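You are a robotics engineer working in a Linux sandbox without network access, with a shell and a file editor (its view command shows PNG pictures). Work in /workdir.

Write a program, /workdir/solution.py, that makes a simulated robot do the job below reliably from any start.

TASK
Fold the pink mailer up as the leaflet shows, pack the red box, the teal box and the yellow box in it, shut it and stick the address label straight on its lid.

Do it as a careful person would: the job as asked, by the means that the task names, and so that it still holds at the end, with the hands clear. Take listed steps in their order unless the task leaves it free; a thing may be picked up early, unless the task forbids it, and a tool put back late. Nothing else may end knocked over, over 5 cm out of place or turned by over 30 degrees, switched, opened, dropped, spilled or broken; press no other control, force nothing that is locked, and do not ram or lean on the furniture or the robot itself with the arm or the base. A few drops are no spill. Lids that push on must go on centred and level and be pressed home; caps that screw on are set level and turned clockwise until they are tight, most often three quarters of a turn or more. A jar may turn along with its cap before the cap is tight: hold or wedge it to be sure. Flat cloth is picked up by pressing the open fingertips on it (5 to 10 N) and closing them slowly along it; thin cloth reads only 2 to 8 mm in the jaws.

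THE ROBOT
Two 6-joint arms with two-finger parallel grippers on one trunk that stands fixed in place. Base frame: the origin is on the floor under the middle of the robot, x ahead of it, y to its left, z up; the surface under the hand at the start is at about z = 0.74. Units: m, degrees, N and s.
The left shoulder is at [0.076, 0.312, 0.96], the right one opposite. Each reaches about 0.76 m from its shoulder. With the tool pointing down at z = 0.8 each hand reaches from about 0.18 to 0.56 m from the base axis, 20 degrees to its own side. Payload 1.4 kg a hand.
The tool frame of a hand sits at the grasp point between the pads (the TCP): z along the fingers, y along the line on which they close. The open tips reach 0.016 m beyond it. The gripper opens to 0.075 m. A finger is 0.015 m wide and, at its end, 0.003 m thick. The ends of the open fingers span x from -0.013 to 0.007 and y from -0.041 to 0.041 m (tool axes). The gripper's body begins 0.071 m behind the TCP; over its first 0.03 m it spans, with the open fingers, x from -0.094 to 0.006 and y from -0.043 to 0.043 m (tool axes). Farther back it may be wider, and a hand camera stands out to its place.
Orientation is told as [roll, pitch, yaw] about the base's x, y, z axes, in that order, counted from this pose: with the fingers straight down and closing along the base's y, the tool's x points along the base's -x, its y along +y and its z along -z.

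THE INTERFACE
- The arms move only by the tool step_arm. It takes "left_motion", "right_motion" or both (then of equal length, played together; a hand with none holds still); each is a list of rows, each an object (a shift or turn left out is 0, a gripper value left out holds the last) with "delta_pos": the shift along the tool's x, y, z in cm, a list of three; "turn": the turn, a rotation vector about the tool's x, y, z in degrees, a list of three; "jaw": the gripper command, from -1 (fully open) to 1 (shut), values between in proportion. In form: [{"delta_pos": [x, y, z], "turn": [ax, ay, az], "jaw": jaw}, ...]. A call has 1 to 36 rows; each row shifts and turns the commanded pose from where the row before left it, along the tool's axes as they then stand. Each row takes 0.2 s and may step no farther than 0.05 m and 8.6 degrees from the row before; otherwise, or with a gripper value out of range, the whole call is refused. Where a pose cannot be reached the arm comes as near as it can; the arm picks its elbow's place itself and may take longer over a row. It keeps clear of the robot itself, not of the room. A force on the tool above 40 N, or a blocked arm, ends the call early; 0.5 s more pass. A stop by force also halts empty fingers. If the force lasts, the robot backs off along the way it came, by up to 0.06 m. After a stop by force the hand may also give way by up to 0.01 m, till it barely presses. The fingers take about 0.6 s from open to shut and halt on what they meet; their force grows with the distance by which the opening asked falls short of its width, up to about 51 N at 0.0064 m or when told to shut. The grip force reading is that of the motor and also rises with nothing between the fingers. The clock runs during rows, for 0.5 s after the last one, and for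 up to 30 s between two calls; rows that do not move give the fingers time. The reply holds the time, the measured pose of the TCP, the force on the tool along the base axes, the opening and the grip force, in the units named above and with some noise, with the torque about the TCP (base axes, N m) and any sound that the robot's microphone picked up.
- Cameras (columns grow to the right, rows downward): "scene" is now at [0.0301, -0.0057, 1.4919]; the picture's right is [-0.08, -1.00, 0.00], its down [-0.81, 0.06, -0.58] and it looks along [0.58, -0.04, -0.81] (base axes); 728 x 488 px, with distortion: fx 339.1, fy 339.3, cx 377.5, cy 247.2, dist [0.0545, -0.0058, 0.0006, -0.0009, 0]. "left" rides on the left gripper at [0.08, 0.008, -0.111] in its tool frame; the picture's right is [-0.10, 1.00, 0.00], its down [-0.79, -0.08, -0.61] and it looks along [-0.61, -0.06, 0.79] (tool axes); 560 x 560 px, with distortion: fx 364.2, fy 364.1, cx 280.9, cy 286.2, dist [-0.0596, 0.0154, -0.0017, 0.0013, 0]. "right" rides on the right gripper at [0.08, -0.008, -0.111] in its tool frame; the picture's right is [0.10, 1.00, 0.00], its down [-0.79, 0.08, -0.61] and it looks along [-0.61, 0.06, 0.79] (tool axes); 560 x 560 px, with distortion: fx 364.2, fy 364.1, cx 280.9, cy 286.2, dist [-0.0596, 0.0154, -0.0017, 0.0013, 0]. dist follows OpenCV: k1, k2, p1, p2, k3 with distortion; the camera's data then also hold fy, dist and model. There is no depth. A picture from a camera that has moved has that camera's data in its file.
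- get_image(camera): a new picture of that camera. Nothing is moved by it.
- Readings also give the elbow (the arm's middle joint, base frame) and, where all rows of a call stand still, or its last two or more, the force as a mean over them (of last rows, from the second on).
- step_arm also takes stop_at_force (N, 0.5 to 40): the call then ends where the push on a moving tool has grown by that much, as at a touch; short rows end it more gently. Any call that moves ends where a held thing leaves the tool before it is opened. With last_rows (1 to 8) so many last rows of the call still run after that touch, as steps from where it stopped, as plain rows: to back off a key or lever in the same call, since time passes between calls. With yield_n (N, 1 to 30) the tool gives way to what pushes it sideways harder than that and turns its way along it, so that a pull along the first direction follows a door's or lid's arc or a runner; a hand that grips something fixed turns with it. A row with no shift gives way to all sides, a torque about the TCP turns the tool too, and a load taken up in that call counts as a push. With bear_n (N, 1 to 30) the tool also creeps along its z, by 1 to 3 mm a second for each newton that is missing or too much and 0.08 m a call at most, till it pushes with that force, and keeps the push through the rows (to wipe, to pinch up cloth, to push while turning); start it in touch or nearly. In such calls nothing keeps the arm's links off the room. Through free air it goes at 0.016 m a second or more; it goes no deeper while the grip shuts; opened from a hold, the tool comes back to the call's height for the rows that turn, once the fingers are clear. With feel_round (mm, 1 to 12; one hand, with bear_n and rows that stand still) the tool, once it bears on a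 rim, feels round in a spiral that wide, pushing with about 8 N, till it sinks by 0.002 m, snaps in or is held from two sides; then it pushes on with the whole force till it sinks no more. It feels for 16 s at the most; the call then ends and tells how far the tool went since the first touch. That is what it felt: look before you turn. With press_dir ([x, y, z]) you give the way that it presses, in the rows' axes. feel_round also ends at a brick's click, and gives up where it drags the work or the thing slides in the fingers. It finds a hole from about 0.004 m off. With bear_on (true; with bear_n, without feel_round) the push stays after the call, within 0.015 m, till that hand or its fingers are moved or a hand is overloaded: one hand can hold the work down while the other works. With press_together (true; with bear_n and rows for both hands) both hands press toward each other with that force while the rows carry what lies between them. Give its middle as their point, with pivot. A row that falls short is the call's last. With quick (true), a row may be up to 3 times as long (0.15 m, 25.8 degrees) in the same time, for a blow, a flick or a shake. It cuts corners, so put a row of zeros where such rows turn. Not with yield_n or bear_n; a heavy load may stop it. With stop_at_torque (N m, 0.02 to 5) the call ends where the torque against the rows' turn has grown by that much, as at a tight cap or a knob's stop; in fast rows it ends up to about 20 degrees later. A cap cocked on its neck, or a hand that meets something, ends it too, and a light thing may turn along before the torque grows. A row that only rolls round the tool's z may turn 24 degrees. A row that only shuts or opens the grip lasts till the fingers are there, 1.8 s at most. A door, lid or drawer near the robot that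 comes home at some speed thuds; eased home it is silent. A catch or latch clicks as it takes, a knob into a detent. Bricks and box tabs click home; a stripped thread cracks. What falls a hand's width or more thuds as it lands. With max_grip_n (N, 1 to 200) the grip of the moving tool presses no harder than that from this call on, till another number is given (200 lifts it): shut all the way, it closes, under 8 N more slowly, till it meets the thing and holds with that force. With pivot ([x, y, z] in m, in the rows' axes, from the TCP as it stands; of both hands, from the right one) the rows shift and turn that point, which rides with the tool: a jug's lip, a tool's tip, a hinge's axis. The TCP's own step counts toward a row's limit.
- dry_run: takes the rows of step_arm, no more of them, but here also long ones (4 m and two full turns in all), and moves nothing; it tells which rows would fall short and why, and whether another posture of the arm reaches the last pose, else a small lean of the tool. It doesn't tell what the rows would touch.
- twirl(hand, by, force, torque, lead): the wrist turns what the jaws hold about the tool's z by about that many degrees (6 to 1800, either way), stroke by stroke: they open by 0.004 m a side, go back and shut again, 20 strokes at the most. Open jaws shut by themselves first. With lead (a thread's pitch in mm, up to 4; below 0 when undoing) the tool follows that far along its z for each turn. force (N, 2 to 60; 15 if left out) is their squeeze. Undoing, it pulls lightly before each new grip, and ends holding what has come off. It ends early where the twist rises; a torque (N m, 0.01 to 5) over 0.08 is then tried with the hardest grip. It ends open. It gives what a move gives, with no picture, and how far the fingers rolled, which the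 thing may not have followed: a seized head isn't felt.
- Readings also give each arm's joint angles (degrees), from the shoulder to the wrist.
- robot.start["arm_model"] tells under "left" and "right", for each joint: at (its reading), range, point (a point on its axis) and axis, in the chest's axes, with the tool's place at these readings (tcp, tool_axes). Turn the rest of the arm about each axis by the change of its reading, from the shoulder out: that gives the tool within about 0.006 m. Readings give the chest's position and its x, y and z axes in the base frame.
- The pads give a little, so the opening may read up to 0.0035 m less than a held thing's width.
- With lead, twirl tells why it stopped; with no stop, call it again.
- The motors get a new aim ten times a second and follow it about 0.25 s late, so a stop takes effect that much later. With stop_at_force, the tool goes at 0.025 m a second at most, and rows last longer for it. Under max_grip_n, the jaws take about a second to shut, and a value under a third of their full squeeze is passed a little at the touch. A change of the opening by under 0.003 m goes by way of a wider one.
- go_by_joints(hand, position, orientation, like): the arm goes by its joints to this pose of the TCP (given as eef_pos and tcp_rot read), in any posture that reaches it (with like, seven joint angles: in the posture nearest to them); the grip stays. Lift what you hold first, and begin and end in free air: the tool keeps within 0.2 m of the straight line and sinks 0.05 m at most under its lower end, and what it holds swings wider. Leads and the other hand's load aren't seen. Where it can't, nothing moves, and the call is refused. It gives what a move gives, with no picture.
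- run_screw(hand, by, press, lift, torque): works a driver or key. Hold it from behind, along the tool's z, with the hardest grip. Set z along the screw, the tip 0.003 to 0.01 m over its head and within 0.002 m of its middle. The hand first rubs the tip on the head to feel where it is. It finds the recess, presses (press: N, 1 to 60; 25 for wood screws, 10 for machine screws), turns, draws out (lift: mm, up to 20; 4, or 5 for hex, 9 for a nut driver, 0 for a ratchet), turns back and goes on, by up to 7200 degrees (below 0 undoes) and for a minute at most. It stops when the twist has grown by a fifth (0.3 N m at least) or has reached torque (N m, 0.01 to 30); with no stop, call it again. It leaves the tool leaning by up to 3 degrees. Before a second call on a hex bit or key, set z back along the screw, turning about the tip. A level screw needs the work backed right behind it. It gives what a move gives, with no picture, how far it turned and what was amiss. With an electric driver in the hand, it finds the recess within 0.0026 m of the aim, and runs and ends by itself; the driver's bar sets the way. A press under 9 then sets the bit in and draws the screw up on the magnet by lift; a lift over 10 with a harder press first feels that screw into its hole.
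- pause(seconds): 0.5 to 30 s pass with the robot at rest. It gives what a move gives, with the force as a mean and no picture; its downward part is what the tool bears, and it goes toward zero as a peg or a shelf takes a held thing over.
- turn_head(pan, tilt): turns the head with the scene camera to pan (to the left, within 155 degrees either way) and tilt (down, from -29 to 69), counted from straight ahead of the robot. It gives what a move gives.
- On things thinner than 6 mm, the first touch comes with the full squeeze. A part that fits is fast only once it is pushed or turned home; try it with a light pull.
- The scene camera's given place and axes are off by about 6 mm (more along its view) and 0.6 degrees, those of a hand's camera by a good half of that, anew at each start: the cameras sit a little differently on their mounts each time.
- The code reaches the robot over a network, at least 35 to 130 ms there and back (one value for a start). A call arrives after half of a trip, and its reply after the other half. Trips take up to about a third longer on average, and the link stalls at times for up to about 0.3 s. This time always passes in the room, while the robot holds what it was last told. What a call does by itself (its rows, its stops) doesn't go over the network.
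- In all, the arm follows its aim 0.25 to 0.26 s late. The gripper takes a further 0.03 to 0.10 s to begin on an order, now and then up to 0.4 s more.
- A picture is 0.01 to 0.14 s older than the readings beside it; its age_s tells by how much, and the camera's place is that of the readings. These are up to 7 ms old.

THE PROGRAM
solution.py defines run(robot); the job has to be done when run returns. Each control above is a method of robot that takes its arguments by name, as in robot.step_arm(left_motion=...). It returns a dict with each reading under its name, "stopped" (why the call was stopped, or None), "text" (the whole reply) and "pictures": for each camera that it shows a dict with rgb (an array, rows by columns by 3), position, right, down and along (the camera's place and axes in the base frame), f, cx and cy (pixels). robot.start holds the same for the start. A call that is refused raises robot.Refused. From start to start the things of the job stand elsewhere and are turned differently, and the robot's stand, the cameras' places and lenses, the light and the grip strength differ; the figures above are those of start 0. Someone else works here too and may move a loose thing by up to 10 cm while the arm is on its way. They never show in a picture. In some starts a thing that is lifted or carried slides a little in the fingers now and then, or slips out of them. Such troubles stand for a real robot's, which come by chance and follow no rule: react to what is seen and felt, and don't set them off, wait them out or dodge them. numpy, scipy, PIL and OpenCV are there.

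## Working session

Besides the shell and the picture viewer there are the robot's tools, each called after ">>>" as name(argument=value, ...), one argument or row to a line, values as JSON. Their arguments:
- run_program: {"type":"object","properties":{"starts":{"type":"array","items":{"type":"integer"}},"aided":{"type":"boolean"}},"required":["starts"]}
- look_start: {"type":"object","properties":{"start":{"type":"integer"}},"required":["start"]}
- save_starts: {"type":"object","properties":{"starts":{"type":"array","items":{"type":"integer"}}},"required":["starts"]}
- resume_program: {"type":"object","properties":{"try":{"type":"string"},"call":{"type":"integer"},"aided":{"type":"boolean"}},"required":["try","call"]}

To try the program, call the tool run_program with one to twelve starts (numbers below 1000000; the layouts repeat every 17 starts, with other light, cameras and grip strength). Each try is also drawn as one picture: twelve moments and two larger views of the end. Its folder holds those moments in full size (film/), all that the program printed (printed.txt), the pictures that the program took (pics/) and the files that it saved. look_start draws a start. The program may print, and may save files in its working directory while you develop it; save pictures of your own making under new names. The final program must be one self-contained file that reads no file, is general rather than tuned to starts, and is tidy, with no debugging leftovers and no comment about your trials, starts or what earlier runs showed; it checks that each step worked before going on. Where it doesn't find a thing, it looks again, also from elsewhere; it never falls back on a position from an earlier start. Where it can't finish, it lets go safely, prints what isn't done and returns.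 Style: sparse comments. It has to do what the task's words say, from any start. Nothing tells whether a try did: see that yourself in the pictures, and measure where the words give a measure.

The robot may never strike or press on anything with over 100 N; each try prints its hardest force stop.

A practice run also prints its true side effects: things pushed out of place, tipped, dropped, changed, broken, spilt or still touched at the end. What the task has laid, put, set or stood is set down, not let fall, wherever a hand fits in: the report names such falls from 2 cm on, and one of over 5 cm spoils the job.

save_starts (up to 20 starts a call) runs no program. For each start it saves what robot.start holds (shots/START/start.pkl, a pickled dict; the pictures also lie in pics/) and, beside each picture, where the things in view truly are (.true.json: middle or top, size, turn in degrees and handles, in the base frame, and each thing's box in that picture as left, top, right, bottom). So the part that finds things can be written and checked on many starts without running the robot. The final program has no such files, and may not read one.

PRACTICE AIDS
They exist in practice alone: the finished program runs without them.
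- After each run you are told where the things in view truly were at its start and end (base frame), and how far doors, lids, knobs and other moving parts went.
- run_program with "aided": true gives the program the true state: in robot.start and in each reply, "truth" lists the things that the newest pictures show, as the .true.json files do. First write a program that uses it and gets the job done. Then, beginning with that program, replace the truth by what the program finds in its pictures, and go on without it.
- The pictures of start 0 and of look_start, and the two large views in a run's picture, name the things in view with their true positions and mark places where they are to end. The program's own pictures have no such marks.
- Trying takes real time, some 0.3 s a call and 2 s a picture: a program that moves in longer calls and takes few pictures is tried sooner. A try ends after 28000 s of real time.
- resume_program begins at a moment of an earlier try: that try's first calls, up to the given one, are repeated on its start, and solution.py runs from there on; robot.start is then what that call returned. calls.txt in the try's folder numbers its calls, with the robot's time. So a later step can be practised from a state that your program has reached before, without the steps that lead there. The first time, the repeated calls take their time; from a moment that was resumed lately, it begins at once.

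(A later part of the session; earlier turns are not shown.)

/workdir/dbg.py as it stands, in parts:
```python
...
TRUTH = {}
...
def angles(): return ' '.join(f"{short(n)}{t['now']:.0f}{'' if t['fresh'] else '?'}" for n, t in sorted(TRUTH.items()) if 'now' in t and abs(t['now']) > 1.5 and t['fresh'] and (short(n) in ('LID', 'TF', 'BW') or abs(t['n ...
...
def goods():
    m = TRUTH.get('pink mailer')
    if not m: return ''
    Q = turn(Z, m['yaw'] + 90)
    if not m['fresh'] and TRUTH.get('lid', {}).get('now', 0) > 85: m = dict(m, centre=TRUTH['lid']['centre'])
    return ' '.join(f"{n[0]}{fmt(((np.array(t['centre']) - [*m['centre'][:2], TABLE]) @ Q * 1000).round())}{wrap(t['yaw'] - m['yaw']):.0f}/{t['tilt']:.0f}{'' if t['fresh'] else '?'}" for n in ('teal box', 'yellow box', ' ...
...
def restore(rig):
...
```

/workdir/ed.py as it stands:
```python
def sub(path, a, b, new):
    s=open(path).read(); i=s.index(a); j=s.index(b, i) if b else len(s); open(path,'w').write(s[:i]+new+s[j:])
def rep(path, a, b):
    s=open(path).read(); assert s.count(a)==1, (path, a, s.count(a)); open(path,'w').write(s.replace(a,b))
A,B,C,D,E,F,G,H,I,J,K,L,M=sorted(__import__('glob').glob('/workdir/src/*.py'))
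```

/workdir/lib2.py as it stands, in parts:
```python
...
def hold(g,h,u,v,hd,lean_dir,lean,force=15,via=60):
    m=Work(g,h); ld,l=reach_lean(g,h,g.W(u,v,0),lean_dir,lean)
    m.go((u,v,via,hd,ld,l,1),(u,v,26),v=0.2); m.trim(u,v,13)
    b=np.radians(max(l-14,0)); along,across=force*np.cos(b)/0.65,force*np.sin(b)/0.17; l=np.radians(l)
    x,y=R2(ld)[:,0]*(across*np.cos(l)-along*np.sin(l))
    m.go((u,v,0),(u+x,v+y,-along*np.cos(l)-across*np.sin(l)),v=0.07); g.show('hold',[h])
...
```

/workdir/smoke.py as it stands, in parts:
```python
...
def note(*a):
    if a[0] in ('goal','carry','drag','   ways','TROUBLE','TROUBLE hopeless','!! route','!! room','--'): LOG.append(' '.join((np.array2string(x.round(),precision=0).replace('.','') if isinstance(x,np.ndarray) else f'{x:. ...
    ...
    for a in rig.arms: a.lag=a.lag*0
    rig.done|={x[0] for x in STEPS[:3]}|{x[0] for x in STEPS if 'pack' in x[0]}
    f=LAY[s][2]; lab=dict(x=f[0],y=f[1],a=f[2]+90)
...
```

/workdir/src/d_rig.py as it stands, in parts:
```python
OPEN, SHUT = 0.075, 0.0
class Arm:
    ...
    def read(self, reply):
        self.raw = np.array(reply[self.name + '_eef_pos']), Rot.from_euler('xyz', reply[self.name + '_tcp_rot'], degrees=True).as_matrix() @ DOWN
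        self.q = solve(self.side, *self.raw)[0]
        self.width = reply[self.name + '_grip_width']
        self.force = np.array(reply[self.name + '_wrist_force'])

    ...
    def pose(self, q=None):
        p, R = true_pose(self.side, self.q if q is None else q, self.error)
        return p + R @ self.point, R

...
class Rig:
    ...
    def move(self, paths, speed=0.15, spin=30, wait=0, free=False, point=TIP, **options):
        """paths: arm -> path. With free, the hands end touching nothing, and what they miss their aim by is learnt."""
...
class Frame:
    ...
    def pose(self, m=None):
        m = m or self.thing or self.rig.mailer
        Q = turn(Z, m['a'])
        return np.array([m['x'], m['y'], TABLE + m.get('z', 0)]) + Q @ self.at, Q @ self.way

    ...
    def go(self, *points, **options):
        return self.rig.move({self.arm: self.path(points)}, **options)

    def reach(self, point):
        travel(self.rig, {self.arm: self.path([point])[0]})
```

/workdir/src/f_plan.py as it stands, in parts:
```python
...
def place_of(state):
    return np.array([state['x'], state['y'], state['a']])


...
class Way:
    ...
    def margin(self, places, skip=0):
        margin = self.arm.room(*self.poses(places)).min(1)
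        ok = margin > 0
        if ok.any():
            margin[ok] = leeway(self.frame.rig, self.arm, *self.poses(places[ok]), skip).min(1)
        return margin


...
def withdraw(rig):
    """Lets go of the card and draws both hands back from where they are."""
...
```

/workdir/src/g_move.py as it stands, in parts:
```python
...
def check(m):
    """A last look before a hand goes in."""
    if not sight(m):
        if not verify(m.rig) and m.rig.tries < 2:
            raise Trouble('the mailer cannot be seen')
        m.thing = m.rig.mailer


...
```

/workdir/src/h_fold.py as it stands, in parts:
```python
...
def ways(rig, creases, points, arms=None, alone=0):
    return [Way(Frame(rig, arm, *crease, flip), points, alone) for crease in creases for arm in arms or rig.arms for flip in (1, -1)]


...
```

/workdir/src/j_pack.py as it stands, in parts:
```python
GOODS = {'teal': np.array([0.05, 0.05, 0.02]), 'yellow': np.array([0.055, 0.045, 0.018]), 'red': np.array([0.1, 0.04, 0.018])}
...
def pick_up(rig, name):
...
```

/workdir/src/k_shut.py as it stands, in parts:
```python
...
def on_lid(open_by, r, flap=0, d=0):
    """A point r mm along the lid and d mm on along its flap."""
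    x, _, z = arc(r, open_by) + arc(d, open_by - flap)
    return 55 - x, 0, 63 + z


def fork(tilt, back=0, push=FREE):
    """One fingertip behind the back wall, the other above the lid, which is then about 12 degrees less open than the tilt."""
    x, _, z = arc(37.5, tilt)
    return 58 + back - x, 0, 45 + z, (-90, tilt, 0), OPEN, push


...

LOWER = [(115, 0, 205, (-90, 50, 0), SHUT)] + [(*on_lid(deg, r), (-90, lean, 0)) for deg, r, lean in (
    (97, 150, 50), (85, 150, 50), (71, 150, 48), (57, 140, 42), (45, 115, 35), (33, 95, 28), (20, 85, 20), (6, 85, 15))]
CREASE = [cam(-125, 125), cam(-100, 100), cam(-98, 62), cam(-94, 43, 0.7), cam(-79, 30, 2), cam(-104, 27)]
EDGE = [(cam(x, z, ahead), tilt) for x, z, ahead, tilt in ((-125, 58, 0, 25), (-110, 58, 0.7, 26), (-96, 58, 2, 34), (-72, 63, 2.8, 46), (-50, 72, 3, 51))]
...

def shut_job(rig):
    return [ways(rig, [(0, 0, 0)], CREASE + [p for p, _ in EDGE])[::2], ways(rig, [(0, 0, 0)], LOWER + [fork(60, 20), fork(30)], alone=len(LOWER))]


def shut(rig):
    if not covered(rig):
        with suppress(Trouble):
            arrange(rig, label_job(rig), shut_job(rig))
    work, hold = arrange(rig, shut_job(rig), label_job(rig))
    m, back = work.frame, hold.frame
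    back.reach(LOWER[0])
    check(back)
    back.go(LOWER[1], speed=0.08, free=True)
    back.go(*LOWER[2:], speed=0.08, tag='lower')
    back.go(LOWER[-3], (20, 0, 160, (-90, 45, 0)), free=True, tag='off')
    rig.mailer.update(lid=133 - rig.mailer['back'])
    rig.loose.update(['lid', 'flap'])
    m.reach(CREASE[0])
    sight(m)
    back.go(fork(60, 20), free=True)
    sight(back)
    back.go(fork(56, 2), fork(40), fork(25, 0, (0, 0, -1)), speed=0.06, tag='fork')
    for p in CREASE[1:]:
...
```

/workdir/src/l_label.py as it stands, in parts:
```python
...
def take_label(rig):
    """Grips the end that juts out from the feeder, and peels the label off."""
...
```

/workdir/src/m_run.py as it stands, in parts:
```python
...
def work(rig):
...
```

```bash
cd /workdir && sed -i 's/STEPS\[:3\]/STEPS[:4]/' smoke.py && cat mk && timeout 500 python smoke.py 10 0 12 2>&1 | cut -c1-600 | tail; ls -ld --time-style=full-iso runs/08[5-9]* runs/09* | awk '{print $7,$9}' | cut -c1-8,19-; for d in runs/08[5-9]* runs/090*; do tail -1 $d/calls.txt | cut -c1-60; done
```

```text
#!/bin/sh
cd /workdir; cat src/*.py dbg.py body.py > solution.py
if [ -n "$1" ]; then python3 - "$1" <<'P'
import glob,pickle,sys
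d=glob.glob(f'runs/{sys.argv[1]}*/state.pkl')[0]; raw=open(d,'rb').read(); open('solution.py','a').write(f'STATE={raw!r}\n')
calls=[l.split() for l in open(d.replace('state.pkl','calls.txt'))]
print(d.split('/')[1], {pickle.loads(v)[0]: max([int(c[0]) for c in calls if float(c[1])<t+0.05 and c[3]!='get_image'] or [0]) for t,v in pickle.loads(raw).items()})
P
fi; python3 lint.py; date +%T
10 [] calls 470 sim 758 cpu 24 carry 8 drag 0 ['!! route left 10 1 [ 1 18] -6 -6 11 68 31']
0 [] calls 462 sim 754 cpu 17 carry 6 drag 2 ['!! room right -7 None', '!! route left 8 1 [ 1 18] -1 -1 11 68 26']
12 [] calls 480 sim 788 cpu 33 carry 7 drag 3 ['!! route right 11 3 [ 0 16] 9 9 61 21 16', '!! route left 8 3 [ 1 18] -7 -7 12 68 32', '!! room right -3 None', '!! room right -2 None', '!! room right -2 None']
06:37:49 runs/085_start0
06:37:48 runs/085_start1
06:37:38 runs/085_start2
06:37:48 runs/085_start3
06:56:00 runs/086_start0
06:56:01 runs/086_start11
06:56:01 runs/086_start14
06:56:01 runs/086_start3
06:56:35 runs/086_start7
07:23:47 runs/087_start11
07:42:46 runs/088_start0
07:42:46 runs/088_start1
07:42:52 runs/088_start11
08:19:24 runs/089_start0
08:02:45 runs/089_start1
08:07:02 runs/089_start10
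08:20:31 runs/089_start13
08:07:35 runs/089_start15
08:21:32 runs/089_start2
08:01:50 runs/089_start3
08:04:32 runs/089_start4
08:01:32 runs/089_start5
08:16:51 runs/089_start6
08:13:25 runs/089_start7
08:08:06 runs/089_start8
08:38:43 runs/090_start0
08:38:12 runs/090_start1
08:38:07 runs/090_start10
08:39:07 runs/090_start13
08:37:44 runs/090_start15
08:39:27 runs/090_start4
08:38:02 runs/090_start5
08:35:09 runs/090_start6
08:37:36 runs/090_start7
08:37:52 runs/090_start8
09:40:32 runs/091_start0
09:42:09 runs/091_start1
09:43:03 runs/091_start10
09:40:39 runs/091_start13
09:41:42 runs/091_start15
09:44:03 runs/091_start2
09:43:49 runs/091_start3
09:48:49 runs/091_start4
09:42:27 runs/091_start5
09:41:00 runs/091_start6
09:41:59 runs/091_start7
09:42:48 runs/091_start8
10:37:15 runs/092_start0
10:46:03 runs/092_start1
10:39:03 runs/092_start10
10:37:33 runs/092_start12
10:38:56 runs/092_start16
10:38:29 runs/092_start2
10:32:35 runs/092_start3
10:37:35 runs/092_start4
10:38:06 runs/092_start6
10:44:11 runs/092_start7
700 34.0 s dry_run
700 63.5 s dry_run
700 35.5 s dry_run
700 54.6 s dry_run
1 1.1 s turn_head
1 1.3 s turn_head
1 1.2 s turn_head
1 1.4 s turn_head
1 1.2 s turn_head
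416 676.7 s get_image
105 184.9 s step_arm
101 186.5 s step_arm
105 194.4 s step_arm
416 660.8 s get_image
126 218.4 s get_image
227 361.5 s get_image
438 684.5 s get_image
222 382.9 s get_image
452 733.4 s get_image
124 186.0 s get_image
166 281.1 s get_image
120 198.9 s get_image
366 649.4 s get_image
308 507.7 s get_image
220 372.8 s get_image
137 213.7 s step_arm
135 210.6 s step_arm
131 201.0 s step_arm
132 208.5 s step_arm
136 186.6 s step_arm
141 227.2 s step_arm
124 194.2 s step_arm
68 87.9 s step_arm
132 192.1 s step_arm
127 203.1 s step_arm
```

```bash
cd /workdir && cat > solution.py <<'E'
import time
def run(robot):
    print('t', time.time())
E
```

```text
(no output)
```

>>> resume_program(
  try="092_start0",
  call=14,
)

```text
start 0: the program ran to its end; ended at 16 s after 0 calls; force stops 0; side effects: none; picture: runs/093_start0/film.png
truly, at the start (base frame, m): pink mailer middle [0.481, -0.059, 0.741], turned -115.0 degrees; red box middle [0.594, 0.277, 0.759], turned -89.0 degrees; pink mailer inside top [0.485, -0.061, 0.742], turned -115.0 degrees; teal box middle [0.509, 0.276, 0.76], turned -89.0 degrees; yellow box middle [0.424, 0.275, 0.759], turned -89.0 degrees; address label middle [0.445, -0.393, 0.815], turned -78.0 degrees; pink mailer right front ear middle [0.356, -0.125, 0.741], turned to -0.0 degrees (shut 90.0, open 0.0); pink mailer front wall middle [0.403, -0.022, 0.741], turned to 0.0 degrees (shut 90.0, open 0.0); pink mailer right outer wall middle [0.429, -0.169, 0.741], turned to -0.0 degrees (shut 90.0, open 0.0); pink mailer right wall top middle [0.415, -0.2, 0.741], turned to 0.0 degrees (shut 90.0, open 0.0); pink mailer right inner wall middle [0.401, -0.229, 0.741], turned to 0.0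 degrees (shut 90.0, open 0.0); pink mailer right back ear middle [0.51, -0.198, 0.741], turned to 0.0 degrees (shut 90.0, open 0.0); pink mailer left front ear middle [0.452, 0.08, 0.741], turned to -0.0 degrees (shut 90.0, open 0.0); pink mailer back wall middle [0.56, -0.096, 0.741], turned to -0.0 degrees (shut 90.0, open 0.0); pink mailer left outer wall middle [0.533, 0.051, 0.741], turned to -0.0 degrees (shut 90.0, open 0.0); pink mailer left wall top middle [0.548, 0.081, 0.741], turned to 0.0 degrees (shut 90.0, open 0.0)
truly, at the end (base frame, m): pink mailer middle [0.481, -0.059, 0.741], turned -115.0 degrees; red box middle [0.594, 0.277, 0.759], turned -89.0 degrees; pink mailer inside top [0.485, -0.061, 0.742], turned -115.0 degrees; teal box middle [0.509, 0.276, 0.76], turned -89.0 degrees; yellow box middle [0.424, 0.275, 0.759], turned -89.0 degrees; address label middle [0.445, -0.393, 0.815], turned -78.0 degrees; pink mailer front wall middle [0.403, -0.022, 0.741], turned to 0.0 degrees (shut 90.0, open 0.0); pink mailer right front ear middle [0.356, -0.125, 0.741], turned to -0.0 degrees (shut 90.0, open 0.0); pink mailer left front ear middle [0.452, 0.08, 0.741], turned to -0.0 degrees (shut 90.0, open 0.0); pink mailer right outer wall middle [0.429, -0.169, 0.741], turned to -0.0 degrees (shut 90.0, open 0.0); pink mailer left outer wall middle [0.533, 0.051, 0.741], turned to -0.0 degrees (shut 90.0, open 0.0); pink mailer right wall top middle [0.415, -0.2, 0.741], turned to 0.0 degrees (shut 90.0, open 0.0); pink mailer back wall middle [0.56, -0.096, 0.741], turned to -0.0 degrees (shut 90.0, open 0.0); pink mailer left wall top middle [0.548, 0.081, 0.741], turned to 0.0 degrees (shut 90.0, open 0.0); pink mailer right back ear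 middle [0.51, -0.198, 0.741], turned to 0.0 degrees (shut 90.0, open 0.0); pink mailer right inner wall middle [0.401, -0.229, 0.741], turned to 0.0 degrees (shut 90.0, open 0.0)
truly, parts that move: pink mailer right front ear turns from 90 (shut) to 0 (open) degrees: -0 at the start, -0 to -0 on the way, -0 at the end; pink mailer front wall turns from 90 (shut) to 0 (open) degrees: 0 at the start, 0 to 0 on the way, 0 at the end; pink mailer right outer wall turns from 90 (shut) to 0 (open) degrees: -0 at the start, -0 to -0 on the way, -0 at the end; pink mailer right wall top turns from 90 (shut) to 0 (open) degrees: 0 at the start, 0 to 0 on the way, 0 at the end; pink mailer right inner wall turns from 90 (shut) to 0 (open) degrees: 0 at the start, 0 to 0 on the way, 0 at the end; pink mailer right back ear turns from 90 (shut) to 0 (open) degrees: 0 at the start, 0 to 0 on the way, 0 at the end; pink mailer left front ear turns from 90 (shut) to 0 (open) degrees: -0 at the start, -0 to -0 on the way, -0 at the end; pink mailer back wall turns from 90 (shut) to 0 (open) degrees: -0 at the start, -0 to -0 on the way, -0 at the end
t 1798027189.3305676
```

>>> resume_program(
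  try="092_start7",
  call=14,
)

```text
start 7: the program ran to its end; ended at 18 s after 0 calls; force stops 0; side effects: none; picture: runs/094_start7/film.png
truly, at the start (base frame, m): pink mailer middle [0.344, -0.25, 0.741], turned -111.0 degrees; red box middle [0.529, 0.121, 0.759], turned -91.0 degrees; pink mailer inside top [0.348, -0.251, 0.742], turned -111.0 degrees; teal box middle [0.444, 0.123, 0.76], turned -91.0 degrees; yellow box middle [0.359, 0.125, 0.759], turned -91.0 degrees; address label middle [0.365, -0.507, 0.815], turned -122.0 degrees; pink mailer right outer wall middle [0.3, -0.364, 0.741], turned to -0.0 degrees (shut 90.0, open 0.0); pink mailer back wall middle [0.425, -0.281, 0.741], turned to -0.0 degrees (shut 90.0, open 0.0); pink mailer front wall middle [0.263, -0.219, 0.741], turned to 0.0 degrees (shut 90.0, open 0.0); pink mailer right back ear middle [0.383, -0.386, 0.741], turned to 0.0 degrees (shut 90.0, open 0.0); pink mailer right front ear middle [0.223, -0.325, 0.741], turned to -0.0 degrees (shut 90.0, open 0.0); pink mailer right wall top middle [0.288, -0.395, 0.741], turned to 0.0 degrees (shut 90.0, open 0.0); pink mailer right inner wall middle [0.276, -0.425, 0.741], turned to 0.0 degrees (shut 90.0, open 0.0); pink mailer left outer wall middle [0.388, -0.136, 0.741], turned to -0.0 degrees (shut 90.0, open 0.0); pink mailer left back ear middle [0.464, -0.175, 0.741], turned to 0.0 degrees (shut 90.0, open 0.0); pink mailer lid middle [0.505, -0.312, 0.741], turned to -0.0 degrees (shut 90.0, open 0.0)
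truly, at the end (base frame, m): pink mailer middle [0.344, -0.25, 0.741], turned -111.0 degrees; red box middle [0.529, 0.121, 0.759], turned -91.0 degrees; pink mailer inside top [0.348, -0.251, 0.742], turned -111.0 degrees; teal box middle [0.444, 0.123, 0.76], turned -91.0 degrees; yellow box middle [0.359, 0.125, 0.759], turned -91.0 degrees; address label middle [0.365, -0.507, 0.815], turned -122.0 degrees; pink mailer left inner wall middle [0.411, -0.074, 0.741], turned to 0.0 degrees (shut 90.0, open 0.0); pink mailer left wall top middle [0.4, -0.105, 0.741], turned to 0.0 degrees (shut 90.0, open 0.0); pink mailer left outer wall middle [0.388, -0.136, 0.741], turned to -0.0 degrees (shut 90.0, open 0.0); pink mailer left front ear middle [0.305, -0.113, 0.741], turned to -0.0 degrees (shut 90.0, open 0.0); pink mailer left back ear middle [0.464, -0.175, 0.741], turned to 0.0 degrees (shut 90.0, open 0.0); pink mailer front wall middle [0.263, -0.219, 0.741], turned to 0.0 degrees (shut 90.0, open 0.0); purple gift board middle [0.444, 0.123, 0.745], turned -91.0 degrees; pink mailer back wall middle [0.425, -0.281, 0.741], turned to -0.0 degrees (shut 90.0, open 0.0); pink mailer right inner wall middle [0.276, -0.425, 0.741], turned to 0.0 degrees (shut 90.0, open 0.0); pink mailer left lid wing middle [0.544, -0.214, 0.741], turned to 0.0 degrees (shut 90.0, open 0.0)
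truly, parts that move: pink mailer right outer wall turns from 90 (shut) to 0 (open) degrees: -0 at the start, -0 to -0 on the way, -0 at the end; pink mailer back wall turns from 90 (shut) to 0 (open) degrees: -0 at the start, -0 to -0 on the way, -0 at the end; pink mailer front wall turns from 90 (shut) to 0 (open) degrees: 0 at the start, 0 to 0 on the way, 0 at the end; pink mailer right back ear turns from 90 (shut) to 0 (open) degrees: 0 at the start, 0 to 0 on the way, 0 at the end; pink mailer right front ear turns from 90 (shut) to 0 (open) degrees: -0 at the start, -0 to -0 on the way, -0 at the end; pink mailer right wall top turns from 90 (shut) to 0 (open) degrees: 0 at the start, 0 to 0 on the way, 0 at the end; pink mailer right inner wall turns from 90 (shut) to 0 (open) degrees: 0 at the start, 0 to 0 on the way, 0 at the end; pink mailer left outer wall turns from 90 (shut) to 0 (open) degrees: -0 at the start, -0 to -0 on the way, -0 at the end
t 1798027240.3755386
```

```bash
cd /workdir; ls -ld --time-style=full-iso runs/09[3-9]* | awk '{print $7,$9}'; cat runs/09[34]*/printed.txt
```

```text
11:59:56.131016632 runs/093_start0
12:00:47.499018799 runs/094_start7
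t 1798027189.3305676
t 1798027240.3755386
```

```bash
cd /workdir && grep '^==' runs/092_start7/log.txt | cut -c1-70; ls -l --time-style=full-iso runs/092_start7/v0[0-9]0.pkl runs/092_start7/v001.pkl | awk '{print $7,$9}' | cut -c1-8,19-; sed -n '100,112p' runs/092_start7/calls.txt; ls runs/092_start7 | grep -v pkl; ls runs | head -100 | tr '\n' ' '
```

```text
== find the mailer: call 3 t 3.6 view 1 M344,-250,-21  
== calibrate the left arm: call 25 t 30.3 view 13 M344,-250,-21  
== calibrate the right arm: call 49 t 56.7 view 26 M344,-250,-21  
== raise the front wall (not yet): call 67 t 95.1 view 30 M369,-213,31
== raise the front wall: call 111 t 166.7 view 39 M387,-210,44 FW37 
== fold the back wall (not yet): call 118 t 184.7 view 41 M417,-187,44
== fold the back wall: call 193 t 302.6 view 52 M428,-119,-81 LID-5 RB
== crease the front wall: call 244 t 381.4 view 61 M484,-227,-29 FW52 
== fold the left ears in: call 279 t 440.2 view 69 M416,-179,2 FW52 RB
== fold the right ears in (not yet): call 299 t 477.2 view 75 M436,-20
== fold the right ears in (not yet): call 305 t 491.1 view 78 M436,-20
== fold the right ears in (not yet): call 311 t 504.0 view 81 M436,-20
== fold the right ears in: call 371 t 599.9 view 97 M444,-207,-17 FW52
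== roll the right wall (not yet): call 406 t 659.3 view 101 M463,-214,
== roll the right wall (not yet): call 447 t 723.1 view 106 M485,-200,
== roll the right wall (not yet): call 476 t 767.7 view 109 M507,-200,
10:18:10 runs/092_start7/v001.pkl
10:18:44 runs/092_start7/v010.pkl
10:19:20 runs/092_start7/v020.pkl
10:20:51 runs/092_start7/v030.pkl
10:22:56 runs/092_start7/v040.pkl
10:25:32 runs/092_start7/v050.pkl
10:29:08 runs/092_start7/v060.pkl
10:32:15 runs/092_start7/v070.pkl
10:33:40 runs/092_start7/v080.pkl
10:35:32 runs/092_start7/v090.pkl
100 152.9 s step_arm
101 154.7 s step_arm
102 154.8 s get_image
103 156.4 s step_arm
104 157.3 s step_arm
105 158.3 s step_arm
106 159.2 s step_arm
107 160.2 s step_arm
108 161.7 s step_arm
109 163.5 s step_arm
110 166.7 s step_arm
111 166.7 s get_image
112 174.1 s step_arm
calls.txt
film
film.png
log.txt
pics
printed.txt
solution.py
002_start1 003_start0 004_start0 005_start12 006_start4 007_start0 008_start0 009_start0 010_start10 011_start10 012_start10 013_start10 014_start10 015_start4 016_start4 017_start4 018_start4 019_start4 020_start5 021_start5 022_start5 023_start5 024_start5 025_start5 026_start5 027_start5 028_start5 029_start5 030_start5 031_start5 032_start5 033_start5 034_start14 034_start15 034_start9 035_start14 035_start5 036_start14 036_start15 037_start11 037_start15 038_start15 039_start15 040_start14 040_start4 041_start11 042_start11 043_start11 044_start11 044_start15 045_start11 046_start11 047_start11 048_start11 049_start11 050_start11 051_start11 052_start11 053_start11 054_start11 055_start11 056_start11 057_start11 058_start11 059_start11 060_start11 061_start11 062_start11 063_start11 064_start11 065_start11 066_start11 067_start11 068_start11 069_start11 070_start11 071_start11 072_start11 073_start11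 074_start11 075_start11 076_start11 077_start11 078_start11 079_start11 080_start11 081_start11 082_start11 083_start11 084_start0 084_start1 084_start2 084_start3 084_start4 084_start5 084_start6 084_start7 085_start0 085_start1 085_start2 
```

```bash
cd /workdir && cat > tmp/e5.py <<'E'
from ed import *
rep(K,"LOWER = [(115, 0, 205, (-90, 50, 0), SHUT)] + [(*on_lid(deg, r), (-90, lean, 0)) for deg, r, lean in (\n    (97, 150, 50),","LOWER = [(*on_lid(deg, r), (-90, lean, 0)) for deg, r, lean in (\n    (97, 150, 50),")
rep(K,"def shut_job(rig):\n    return [ways(rig, [(0, 0, 0)], CREASE + [p for p, _ in EDGE])[::2], ways(rig, [(0, 0, 0)], LOWER + [fork(60, 20), fork(30)], alone=len(LOWER))]",
"""def shut_job(rig):
    behind = (*on_lid(max(110, 198 - rig.mailer['back'] - rig.mailer['lid']), 150), LOWER[0][3], SHUT)
    return [ways(rig, [(0, 0, 0)], CREASE + [p for p, _ in EDGE])[::2], ways(rig, [(0, 0, 0)], [behind, *LOWER, fork(60, 20), fork(30)], alone=len(LOWER) + 1)]""")
rep(K,"""    back.reach(LOWER[0])
    check(back)
    back.go(LOWER[1], speed=0.08, free=True)
    back.go(*LOWER[2:], speed=0.08, tag='lower')
""","""    back.reach(hold.points[0])
    check(back)
    back.go(*LOWER, speed=0.08, tag='lower')
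""")
E
python tmp/e5.py; cat > body.py <<'E'
GIVE_UP, EACH = 8, 3
def box_test(rig, name):
    _g = globals()['grips']
    here = rig.mailer; rig.mailer = {**here, 'x': 0.38, 'y': 0.05, 'a': 0}
    rig.left.room_ = None
    def g(rig, name, box):
        keep = rig.table; out = _g(rig, name, box); rig.mailer = here; return out
    globals()['grips'] = lambda rig, name, box: sorted([(pick.margin(place_of(box)[None], 1)[0], pick, w, way) for _, pick, w, way in _g(rig, name, box)], key=lambda g: -min(g[0], 10) - g[2] * 200)
    rig.mailer = here
    try: pick_up(rig, name)
    finally: globals()['grips'] = _g
    if rig.left.load:
        p = rig.left.pose()[0]
        rig.move({rig.left: [(p - 0.052 * Z,), (None, None, OPEN), (), (), (p + 0.02 * Z,)]}, speed=0.06); rig.left.load = 0
        return True
def label_test(rig):
    take_label(rig); note(TRUTH.get('address label'), rig.right.width * 1000); return True
def run(robot):
    rig = Rig(robot); restore(rig)
    left = work(rig)
    print('LEFT', left[:1], angles(), goods() if 'pack the teal box' in rig.done else '')
    if left and len(rig.whites) == 3 and rig.clock < 1100:
        for name, act, args in [('test ' + n, box_test, [n]) for n in GOODS if f'pack the {n} box' in left] + [('test label', label_test, [])]:
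            for rig.tries in range(3):
                note('--', name, rig.tries or '')
                try:
                    if act(rig, *args): break
                except Exception as e:
                    note('TROUBLE', e if isinstance(e, Trouble) else __import__('traceback').format_exc()[-700:]); withdraw(rig)
E
python - <<'E'
s=open('/workdir/body.py').read()
a=s.index("    here = rig.mailer; rig.mailer = {**here"); b=s.index("    globals()['grips'] = lambda")
s=s[:a]+s[b:]; s=s.replace("    rig.mailer = here\n","")
open('/workdir/body.py','w').write(s)
E
./mk; grep -n "class Stop\|class Trouble\|class Hopeless" -A1 src/a_kin.py; timeout 500 python smoke.py 0 2>&1 | cut -c1-600 | tail
```

```text
undefined STATE in restore
unused ['ConvexHull', 'Counter', 'LABEL', 'pack', 'sys']
twice {'Rig'}
12:02:08
28:class Trouble(Exception):
29-    pass
--
32:class Stop(Trouble):
33-    pass
--
36:class Hopeless(Trouble):
37-    pass
0 [] calls 461 sim 753 cpu 23 carry 6 drag 2 ['!! room right -7 None', '!! route left 8 1 [ 1 18] -1 -1 11 68 26']
```

>>> run_program(
  starts=[17,18,19,20,21,22,23,24,27,29,30,32],
  aided=true,
)

```text
start 17: the program ran to its end; ended at 776 s after 504 calls; force stops 1, the hardest at 40 N; side effects: gift label is still touched; picture: runs/095_start17/film.png
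truly, at the start (base frame, m): pink mailer middle [0.481, -0.059, 0.741], turned -115.0 degrees; red box middle [0.594, 0.277, 0.759], turned -89.0 degrees; pink mailer inside top [0.485, -0.061, 0.742], turned -115.0 degrees; teal box middle [0.509, 0.276, 0.76], turned -89.0 degrees; yellow box middle [0.424, 0.275, 0.759], turned -89.0 degrees; address label middle [0.445, -0.393, 0.815], turned -78.0 degrees; pink mailer right front ear middle [0.356, -0.125, 0.741], turned to -0.0 degrees (shut 90.0, open 0.0); pink mailer front wall middle [0.403, -0.022, 0.741], turned to 0.0 degrees (shut 90.0, open 0.0); pink mailer right outer wall middle [0.429, -0.169, 0.741], turned to -0.0 degrees (shut 90.0, open 0.0); pink mailer right wall top middle [0.415, -0.2, 0.741], turned to 0.0 degrees (shut 90.0, open 0.0); pink mailer right inner wall middle [0.401, -0.229, 0.741], turned to 0.0 degrees (shut 90.0, open 0.0); pink mailer left front ear middle [0.452, 0.08, 0.741], turned to -0.0 degrees (shut 90.0, open 0.0); pink mailer right back ear middle [0.51, -0.198, 0.741], turned to 0.0 degrees (shut 90.0, open 0.0); pink mailer back wall middle [0.56, -0.096, 0.741], turned to -0.0 degrees (shut 90.0, open 0.0); pink mailer left outer wall middle [0.533, 0.051, 0.741], turned to -0.0 degrees (shut 90.0, open 0.0); pink mailer left wall top middle [0.548, 0.081, 0.741], turned to 0.0 degrees (shut 90.0, open 0.0)
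truly, at the end (base frame, m): pink mailer middle [0.423, -0.065, 0.741], turned -110.0 degrees; red box middle [0.545, 0.274, 0.759], turned -89.0 degrees; pink mailer inside top [0.427, -0.066, 0.742], turned -110.0 degrees; teal box middle [0.478, 0.275, 0.76], turned -91.0 degrees; yellow box middle [0.424, 0.276, 0.759], turned -89.0 degrees; address label middle [0.443, -0.394, 0.877], turned -78.0 degrees; label feeder middle [0.487, -0.384, 0.777], turned -78.0 degrees; pink mailer right lid wing middle [0.457, -0.19, 0.857], turned to -1.0 degrees (shut 90.0, open 0.0); pink mailer right wall top middle [0.392, -0.148, 0.803], turned to 87.9 degrees (shut 90.0, open 0.0); pink mailer right back ear middle [0.423, -0.159, 0.772], turned to 89.5 degrees (shut 90.0, open 0.0); pink mailer right outer wall middle [0.391, -0.15, 0.772], turned to 89.6 degrees (shut 90.0, open 0.0); pink mailer right inner wall middle [0.393, -0.146, 0.773], turned to 91.4 degrees (shut 90.0, open 0.0); pink mailer tuck flap middle [0.516, -0.099, 0.935], turned to -0.0 degrees (shut 90.0, open 0.0); pink mailer lid middle [0.493, -0.091, 0.855], turned to -13.8 degrees (shut 90.0, open 0.0); teal display cloth middle [0.655, -0.585, 0.766], its own corners [[0.653, -0.573, 0.741], [0.733, -0.616, 0.741], [0.669, -0.609, 0.793], [0.548, -0.526, 0.741]], 19% lying open; pink mailer back wall middle [0.477, -0.085, 0.772], turned to 87.1 degrees (shut 90.0, open 0.0)
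truly, parts that move: pink mailer right front ear turns from 90 (shut) to 0 (open) degrees: -0 at the start, -7.3 to 172 on the way, 89.5 at the end; pink mailer front wall turns from 90 (shut) to 0 (open) degrees: 0 at the start, 0 to 142.1 on the way, 89.8 at the end; pink mailer right outer wall turns from 90 (shut) to 0 (open) degrees: -0 at the start, -0.2 to 90.5 on the way, 89.6 at the end; pink mailer right wall top turns from 90 (shut) to 0 (open) degrees: 0 at the start, -0.2 to 102.6 on the way, 87.9 at the end; pink mailer right inner wall turns from 90 (shut) to 0 (open) degrees: 0 at the start, 0 to 97.2 on the way, 91.4 at the end; pink mailer left front ear turns from 90 (shut) to 0 (open) degrees: -0 at the start, -20.8 to 172 on the way, 89.5 at the end; pink mailer right back ear turns from 90 (shut) to 0 (open) degrees: 0 at the start, -59.1 to 172 on the way, 89.5 at the end; pink mailer back wall turns from 90 (shut) to 0 (open) degrees: -0 at the start, -0.4 to 163.8 on the way, 87.1 at the end
LEFT ['pack the teal box']

start 18: the program ran to its end; ended at 914 s after 617 calls; force stops 0; side effects: none; picture: runs/095_start18/film.png
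truly, at the start (base frame, m): pink mailer middle [0.379, -0.101, 0.741], turned -126.0 degrees; red box middle [0.489, 0.211, 0.759], turned -87.0 degrees; pink mailer inside top [0.382, -0.103, 0.742], turned -126.0 degrees; teal box middle [0.404, 0.207, 0.76], turned -87.0 degrees; yellow box middle [0.319, 0.203, 0.759], turned -87.0 degrees; address label middle [0.387, -0.503, 0.815], turned -103.0 degrees; pink mailer right outer wall middle [0.306, -0.199, 0.741], turned to -0.0 degrees (shut 90.0, open 0.0); pink mailer right wall top middle [0.286, -0.225, 0.741], turned to 0.0 degrees (shut 90.0, open 0.0); pink mailer right back ear middle [0.38, -0.242, 0.741], turned to 0.0 degrees (shut 90.0, open 0.0); pink mailer right inner wall middle [0.267, -0.252, 0.741], turned to 0.0 degrees (shut 90.0, open 0.0); pink mailer right front ear middle [0.243, -0.141, 0.741], turned to -0.0 degrees (shut 90.0, open 0.0); pink mailer back wall middle [0.449, -0.152, 0.741], turned to -0.0 degrees (shut 90.0, open 0.0); pink mailer right lid wing middle [0.456, -0.289, 0.741], turned to 0.0 degrees (shut 90.0, open 0.0); purple gift board middle [0.404, 0.207, 0.745], turned -87.0 degrees; pink mailer front wall middle [0.309, -0.049, 0.741], turned to 0.0 degrees (shut 90.0, open 0.0); pink mailer left front ear middle [0.377, 0.041, 0.741], turned to -0.0 degrees (shut 90.0, open 0.0)
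truly, at the end (base frame, m): address label middle [0.37, -0.072, 0.802], turned -19.0 degrees; label feeder middle [0.429, -0.513, 0.777], turned -103.0 degrees; purple gift board middle [0.404, 0.207, 0.745], turned -87.0 degrees; yellow polishing cloth middle [0.54, 0.377, 0.757], its own corners [[0.442, 0.399, 0.741], [0.482, 0.38, 0.742], [0.617, 0.332, 0.741], [0.603, 0.462, 0.741]], 27% lying open; pink mailer left wall top middle [0.265, -0.032, 0.803], turned to 84.8 degrees (shut 90.0, open 0.0); pink mailer left outer wall middle [0.263, -0.032, 0.772], turned to 89.6 degrees (shut 90.0, open 0.0); pink mailer left lid wing middle [0.272, -0.036, 0.778], turned to 94.9 degrees (shut 90.0, open 0.0); pink mailer back wall middle [0.367, -0.012, 0.772], turned to 91.2 degrees (shut 90.0, open 0.0); pink mailer front wall middle [0.328, -0.117, 0.772], turned to 89.1 degrees (shut 90.0, open 0.0); pink mailer tuck flap middle [0.329, -0.115, 0.771], turned to 88.7 degrees (shut 90.0, open 0.0)
truly, parts that move: pink mailer right outer wall turns from 90 (shut) to 0 (open) degrees: -0 at the start, -0 to 90.5 on the way, 89.6 at the end; pink mailer right wall top turns from 90 (shut) to 0 (open) degrees: 0 at the start, -0.2 to 102.4 on the way, 87.9 at the end; pink mailer right back ear turns from 90 (shut) to 0 (open) degrees: 0 at the start, -68.2 to 172 on the way, 89.5 at the end; pink mailer right inner wall turns from 90 (shut) to 0 (open) degrees: 0 at the start, 0 to 95 on the way, 91.5 at the end; pink mailer right front ear turns from 90 (shut) to 0 (open) degrees: -0 at the start, -15.5 to 172 on the way, 89.5 at the end; pink mailer back wall turns from 90 (shut) to 0 (open) degrees: -0 at the start, -0.2 to 166.8 on the way, 91.2 at the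 end; pink mailer right lid wing turns from 90 (shut) to 0 (open) degrees: 0 at the start, -2.3 to 172.1 on the way, 91.1 at the end; pink mailer front wall turns from 90 (shut) to 0 (open) degrees: 0 at the start, 0 to 145.8 on the way, 89.1 at the end
LEFT [] BW91 LLW95 LWT85 TF89 t[27 -40 12]89/0? y[24 27 11]90/0? r[-24 -2 11]3/0? a[0 -23 62]2/2

start 19: the program ran to its end; ended at 955 s after 576 calls; force stops 0; side effects: none; picture: runs/095_start19/film.png
truly, at the start (base frame, m): pink mailer middle [0.495, 0.086, 0.741], turned 170.0 degrees; red box middle [0.375, 0.336, 0.759], turned 79.0 degrees; pink mailer inside top [0.495, 0.083, 0.742], turned 170.0 degrees; teal box middle [0.458, 0.32, 0.76], turned 79.0 degrees; yellow box middle [0.541, 0.303, 0.759], turned 79.0 degrees; address label middle [0.432, -0.351, 0.815], turned -75.0 degrees; pink mailer right lid wing middle [0.36, -0.066, 0.741], turned to 0.0 degrees (shut 90.0, open 0.0); pink mailer right back ear middle [0.369, 0.023, 0.741], turned to 0.0 degrees (shut 90.0, open 0.0); pink mailer right inner wall middle [0.31, 0.12, 0.741], turned to 0.0 degrees (shut 90.0, open 0.0); pink mailer right wall top middle [0.343, 0.114, 0.741], turned to 0.0 degrees (shut 90.0, open 0.0); pink mailer right front ear middle [0.399, 0.191, 0.741], turned to -0.0 degrees (shut 90.0, open 0.0); pink mailer right outer wall middle [0.375, 0.108, 0.741], turned to -0.0 degrees (shut 90.0, open 0.0); purple gift board middle [0.458, 0.32, 0.745], turned 79.0 degrees; pink mailer lid middle [0.465, -0.084, 0.741], turned to 0.0 degrees (shut 90.0, open 0.0); pink mailer back wall middle [0.48, 0.001, 0.741], turned to -0.0 degrees (shut 90.0, open 0.0); pink mailer tuck flap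 middle [0.45, -0.165, 0.741], turned to -0.0 degrees (shut 90.0, open 0.0)
truly, at the end (base frame, m): pink mailer middle [0.37, 0.01, 0.741], turned -74.0 degrees; red box middle [0.346, -0.005, 0.751], turned -77.0 degrees; pink mailer inside top [0.374, 0.011, 0.742], turned -74.0 degrees; teal box middle [0.402, -0.028, 0.752], turned 105.0 degrees; yellow box middle [0.391, 0.04, 0.751], turned 107.0 degrees; address label middle [0.432, -0.351, 0.815], turned -75.0 degrees; label feeder middle [0.474, -0.34, 0.777], turned -75.0 degrees; pink mailer left lid wing middle [0.416, 0.133, 0.855], turned to 0.2 degrees (shut 90.0, open 0.0); pink mailer right lid wing middle [0.473, -0.071, 0.855], turned to -0.8 degrees (shut 90.0, open 0.0); pink mailer right wall top middle [0.394, -0.076, 0.803], turned to 87.9 degrees (shut 90.0, open 0.0); teal display cloth middle [0.605, -0.535, 0.766], its own corners [[0.603, -0.523, 0.741], [0.683, -0.566, 0.741], [0.619, -0.559, 0.793], [0.498, -0.476, 0.741]], 19% lying open; pink mailer left wall top middle [0.346, 0.095, 0.803], turned to 87.9 degrees (shut 90.0, open 0.0); pink mailer right front ear middle [0.365, -0.084, 0.77], turned to 89.5 degrees (shut 90.0, open 0.0); pink mailer right outer wall middle [0.395, -0.078, 0.772], turned to 89.6 degrees (shut 90.0, open 0.0); pink mailer right inner wall middle [0.393, -0.073, 0.773], turned to 91.4 degrees (shut 90.0, open 0.0); pink mailer left outer wall middle [0.345, 0.098, 0.772], turned to 89.6 degrees (shut 90.0, open 0.0)
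truly, parts that move: pink mailer right lid wing turns from 90 (shut) to 0 (open) degrees: 0 at the start, -5.7 to 0.8 on the way, -0.8 at the end; pink mailer right back ear turns from 90 (shut) to 0 (open) degrees: 0 at the start, -51.2 to 157.1 on the way, 89.5 at the end; pink mailer right inner wall turns from 90 (shut) to 0 (open) degrees: 0 at the start, 0 to 105.9 on the way, 91.4 at the end; pink mailer right wall top turns from 90 (shut) to 0 (open) degrees: 0 at the start, -0.2 to 88.2 on the way, 87.9 at the end; pink mailer right front ear turns from 90 (shut) to 0 (open) degrees: -0 at the start, -26 to 172 on the way, 89.5 at the end; pink mailer right outer wall turns from 90 (shut) to 0 (open) degrees: -0 at the start, -0 to 90.5 on the way, 89.6 at the end; pink mailer lid turns from 90 (shut) to 0 (open) degrees: 0 at the start, -47 to 12.1 on the way, -20.2 at the end; pink mailer back wall turns from 90 (shut) to 0 (open) degrees: -0 at the start, -0.1 to 161.6 on the way, 89 at the end
LEFT ['fold the left wing'] LID-20 t[20 -45 12]179/0 y[28 23 11]-179/0 r[-27 -8 11]-3/0 a[-40 -364 75]-1/0

start 20: the program ran to its end; ended at 864 s after 507 calls; force stops 0; side effects: gift label is still touched; yellow box was let fall 2 cm into its place; picture: runs/095_start20/film.png
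truly, at the start (base frame, m): pink mailer middle [0.494, -0.256, 0.741], turned 24.0 degrees; red box middle [0.354, 0.074, 0.759], turned 111.0 degrees; pink mailer inside top [0.493, -0.252, 0.742], turned 24.0 degrees; teal box middle [0.433, 0.105, 0.76], turned 111.0 degrees; yellow box middle [0.512, 0.136, 0.759], turned 111.0 degrees; address label middle [0.422, -0.557, 0.815], turned -69.0 degrees; pink mailer tuck flap middle [0.391, -0.022, 0.741], turned to -0.0 degrees (shut 90.0, open 0.0); pink mailer left inner wall middle [0.322, -0.332, 0.741], turned to 0.0 degrees (shut 90.0, open 0.0); pink mailer left wall top middle [0.352, -0.319, 0.741], turned to 0.0 degrees (shut 90.0, open 0.0); pink mailer left lid wing middle [0.327, -0.139, 0.741], turned to 0.0 degrees (shut 90.0, open 0.0); purple gift board middle [0.433, 0.105, 0.745], turned 111.0 degrees; pink mailer left outer wall middle [0.383, -0.305, 0.741], turned to -0.0 degrees (shut 90.0, open 0.0); pink mailer left back ear middle [0.356, -0.224, 0.741], turned to 0.0 degrees (shut 90.0, open 0.0); pink mailer lid middle [0.425, -0.098, 0.741], turned to 0.0 degrees (shut 90.0, open 0.0); pink mailer left front ear middle [0.425, -0.38, 0.741], turned to -0.0 degrees (shut 90.0, open 0.0); pink mailer back wall middle [0.459, -0.176, 0.741], turned to -0.0 degrees (shut 90.0, open 0.0)
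truly, at the end (base frame, m): pink mailer middle [0.374, -0.229, 0.741], turned -80.0 degrees; red box middle [0.355, 0.081, 0.759], turned 103.0 degrees; pink mailer inside top [0.377, -0.228, 0.742], turned -80.0 degrees; teal box middle [0.41, 0.098, 0.76], turned 110.0 degrees; yellow box middle [0.513, 0.135, 0.759], turned 109.0 degrees; address label middle [0.419, -0.558, 0.876], turned -69.0 degrees; label feeder middle [0.462, -0.542, 0.777], turned -69.0 degrees; pink mailer right inner wall middle [0.398, -0.374, 0.79], turned to 75.3 degrees (shut 90.0, open 0.0); pink mailer right wall top middle [0.399, -0.379, 0.759], turned to 13.5 degrees (shut 90.0, open 0.0); pink mailer right outer wall middle [0.394, -0.348, 0.75], turned to 16.1 degrees (shut 90.0, open 0.0); pink mailer right lid wing middle [0.484, -0.317, 0.852], turned to -0.9 degrees (shut 90.0, open 0.0); pink mailer right front ear middle [0.351, -0.323, 0.775], turned to 89.1 degrees (shut 90.0, open 0.0); pink mailer right back ear middle [0.426, -0.31, 0.775], turned to 90.0 degrees (shut 90.0, open 0.0); teal display cloth middle [0.605, -0.735, 0.766], its own corners [[0.603, -0.723, 0.741], [0.683, -0.766, 0.741], [0.619, -0.759, 0.793], [0.498, -0.676, 0.741]], 19% lying open; pink mailer front wall middle [0.312, -0.239, 0.771], turned to 78.2 degrees (shut 90.0, open 0.0); pink mailer lid middle [0.466, -0.213, 0.851], turned to -14.5 degrees (shut 90.0, open 0.0)
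truly, parts that move: pink mailer tuck flap turns from 90 (shut) to 0 (open) degrees: -0 at the start, -9.5 to 48.3 on the way, 1.6 at the end; pink mailer left inner wall turns from 90 (shut) to 0 (open) degrees: 0 at the start, 0 to 0.9 on the way, 0.8 at the end; pink mailer left wall top turns from 90 (shut) to 0 (open) degrees: 0 at the start, 0 to 1.7 on the way, 0.8 at the end; pink mailer left lid wing turns from 90 (shut) to 0 (open) degrees: 0 at the start, -1.3 to 0.5 on the way, -1 at the end; pink mailer left outer wall turns from 90 (shut) to 0 (open) degrees: -0 at the start, -3.9 to 17.8 on the way, 5.1 at the end; pink mailer left back ear turns from 90 (shut) to 0 (open) degrees: 0 at the start, -31.2 to 172 on the way, 91.6 at the end; pink mailer lid turns from 90 (shut) to 0 (open) degrees: 0 at the start, -38.4 to 12.1 on the way, -14.5 at the end; pink mailer left front ear turns from 90 (shut) to 0 (open) degrees: -0 at the start, -8.9 to 172 on the way, 87.3 at the end
LEFT ['roll the right wall'] FW78 LID-14 RIW75 ROW16 RWT14

start 21: the program ran to its end; ended at 978 s after 630 calls; force stops 0; side effects: none; picture: runs/095_start21/film.png
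truly, at the start (base frame, m): pink mailer middle [0.356, -0.003, 0.741], turned -76.0 degrees; red box middle [0.379, 0.272, 0.76], turned 87.0 degrees; pink mailer inside top [0.36, -0.002, 0.742], turned -76.0 degrees; teal box middle [0.463, 0.267, 0.761], turned 87.0 degrees; yellow box middle [0.548, 0.262, 0.76], turned 87.0 degrees; address label middle [0.398, -0.38, 0.815], turned -82.0 degrees; label feeder middle [0.44, -0.374, 0.777], turned -82.0 degrees; pink mailer left inner wall middle [0.311, 0.18, 0.741], turned to -0.1 degrees (shut 90.0, open 0.0); pink mailer left wall top middle [0.319, 0.148, 0.741], turned to -0.1 degrees (shut 90.0, open 0.0); pink mailer left outer wall middle [0.327, 0.116, 0.741], turned to 0.1 degrees (shut 90.0, open 0.0); pink mailer left back ear middle [0.412, 0.128, 0.741], turned to 0.0 degrees (shut 90.0, open 0.0); purple gift board middle [0.463, 0.267, 0.746], turned 87.0 degrees; pink mailer left front ear middle [0.246, 0.087, 0.741], turned to -0.0 degrees (shut 90.0, open 0.0); pink mailer left lid wing middle [0.5, 0.142, 0.741], turned to 0.0 degrees (shut 90.0, open 0.0); pink mailer right inner wall middle [0.401, -0.185, 0.741], turned to -0.0 degrees (shut 90.0, open 0.0); pink mailer back wall middle [0.441, 0.018, 0.741], turned to 0.1 degrees (shut 90.0, open 0.0)
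truly, at the end (base frame, m): address label middle [0.336, 0.04, 0.802], turned -10.0 degrees; pink mailer left wall top middle [0.219, 0.061, 0.803], turned to 87.7 degrees (shut 90.0, open 0.0); pink mailer back wall middle [0.316, 0.1, 0.772], turned to 91.0 degrees (shut 90.0, open 0.0); label feeder middle [0.44, -0.374, 0.777], turned -82.0 degrees; pink mailer left lid wing middle [0.225, 0.06, 0.778], turned to 89.9 degrees (shut 90.0, open 0.0); pink mailer left outer wall middle [0.217, 0.061, 0.772], turned to 89.6 degrees (shut 90.0, open 0.0); purple gift board middle [0.463, 0.263, 0.745], turned 89.0 degrees; pink mailer lid middle [0.307, 0.046, 0.801], turned to 91.1 degrees (shut 90.0, open 0.0); pink mailer right wall top middle [0.394, 0.03, 0.803], turned to 88.3 degrees (shut 90.0, open 0.0); pink mailer right lid wing middle [0.388, 0.031, 0.778], turned to 90.7 degrees (shut 90.0, open 0.0); pink mailer right inner wall middle [0.391, 0.031, 0.773], turned to 91.0 degrees (shut 90.0, open 0.0); pink mailer tuck flap middle [0.297, -0.008, 0.771], turned to 88.4 degrees (shut 90.0, open 0.0); pink mailer front wall middle [0.297, -0.01, 0.772], turned to 89.4 degrees (shut 90.0, open 0.0); pink mailer right outer wall middle [0.396, 0.03, 0.772], turned to 89.6 degrees (shut 90.0, open 0.0); yellow polishing cloth middle [0.54, 0.477, 0.757], its own corners [[0.442, 0.499, 0.741], [0.482, 0.48, 0.742], [0.617, 0.432, 0.741], [0.603, 0.562, 0.741]], 27% lying open; teal display cloth middle [0.555, -0.585, 0.766], its own corners [[0.553, -0.573, 0.741], [0.633, -0.616, 0.741], [0.569, -0.609, 0.793], [0.448, -0.526, 0.741]], 19% lying open
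truly, parts that move: pink mailer left inner wall turns from 90 (shut) to 0 (open) degrees: -0.1 at the start, -0.1 to 98.5 on the way, 91.6 at the end; pink mailer left wall top turns from 90 (shut) to 0 (open) degrees: -0.1 at the start, -0.3 to 103.1 on the way, 87.7 at the end; pink mailer left outer wall turns from 90 (shut) to 0 (open) degrees: 0.1 at the start, -0.2 to 90.4 on the way, 89.6 at the end; pink mailer left back ear turns from 90 (shut) to 0 (open) degrees: 0 at the start, -37 to 172 on the way, 89.5 at the end; pink mailer left front ear turns from 90 (shut) to 0 (open) degrees: -0 at the start, -7.4 to 172 on the way, 89.5 at the end; pink mailer left lid wing turns from 90 (shut) to 0 (open) degrees: 0 at the start, 0 to 172 on the way, 89.9 at the end; pink mailer right inner wall turns from 90 (shut) to 0 (open) degrees: -0 at the start, -0 to 108.3 on the way, 91 at the end; pink mailer back wall turns from 90 (shut) to 0 (open) degrees: 0.1 at the start, -0.2 to 166.8 on the way, 91 at the end
LEFT [] BW91 LID91 TF88 t[29 -44 12]-177/0? y[16 29 11]-176/0? r[-25 -2 11]-175/0? a[-1 -30 62]-1/2

start 22: the program ran to its end; ended at 1001 s after 646 calls; force stops 0; side effects: none; picture: runs/095_start22/film.png
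truly, at the start (base frame, m): pink mailer middle [0.427, -0.176, 0.741], turned -110.0 degrees; red box middle [0.524, 0.158, 0.759], turned -91.0 degrees; pink mailer inside top [0.431, -0.178, 0.742], turned -110.0 degrees; teal box middle [0.439, 0.16, 0.76], turned -91.0 degrees; yellow box middle [0.354, 0.161, 0.759], turned -91.0 degrees; address label middle [0.467, -0.48, 0.815], turned -98.0 degrees; pink mailer right inner wall middle [0.362, -0.353, 0.741], turned to 0.0 degrees (shut 90.0, open 0.0); pink mailer right wall top middle [0.374, -0.322, 0.741], turned to 0.0 degrees (shut 90.0, open 0.0); label feeder middle [0.51, -0.486, 0.777], turned -98.0 degrees; yellow polishing cloth middle [0.59, 0.377, 0.757], its own corners [[0.492, 0.399, 0.741], [0.532, 0.38, 0.742], [0.667, 0.332, 0.741], [0.653, 0.462, 0.741]], 27% lying open; pink mailer right front ear middle [0.308, -0.253, 0.741], turned to -0.0 degrees (shut 90.0, open 0.0); pink mailer right outer wall middle [0.385, -0.291, 0.741], turned to -0.0 degrees (shut 90.0, open 0.0); purple gift board middle [0.439, 0.16, 0.745], turned -91.0 degrees; pink mailer right back ear middle [0.468, -0.312, 0.741], turned to 0.0 degrees (shut 90.0, open 0.0); pink mailer right lid wing middle [0.554, -0.335, 0.741], turned to 0.0 degrees (shut 90.0, open 0.0)
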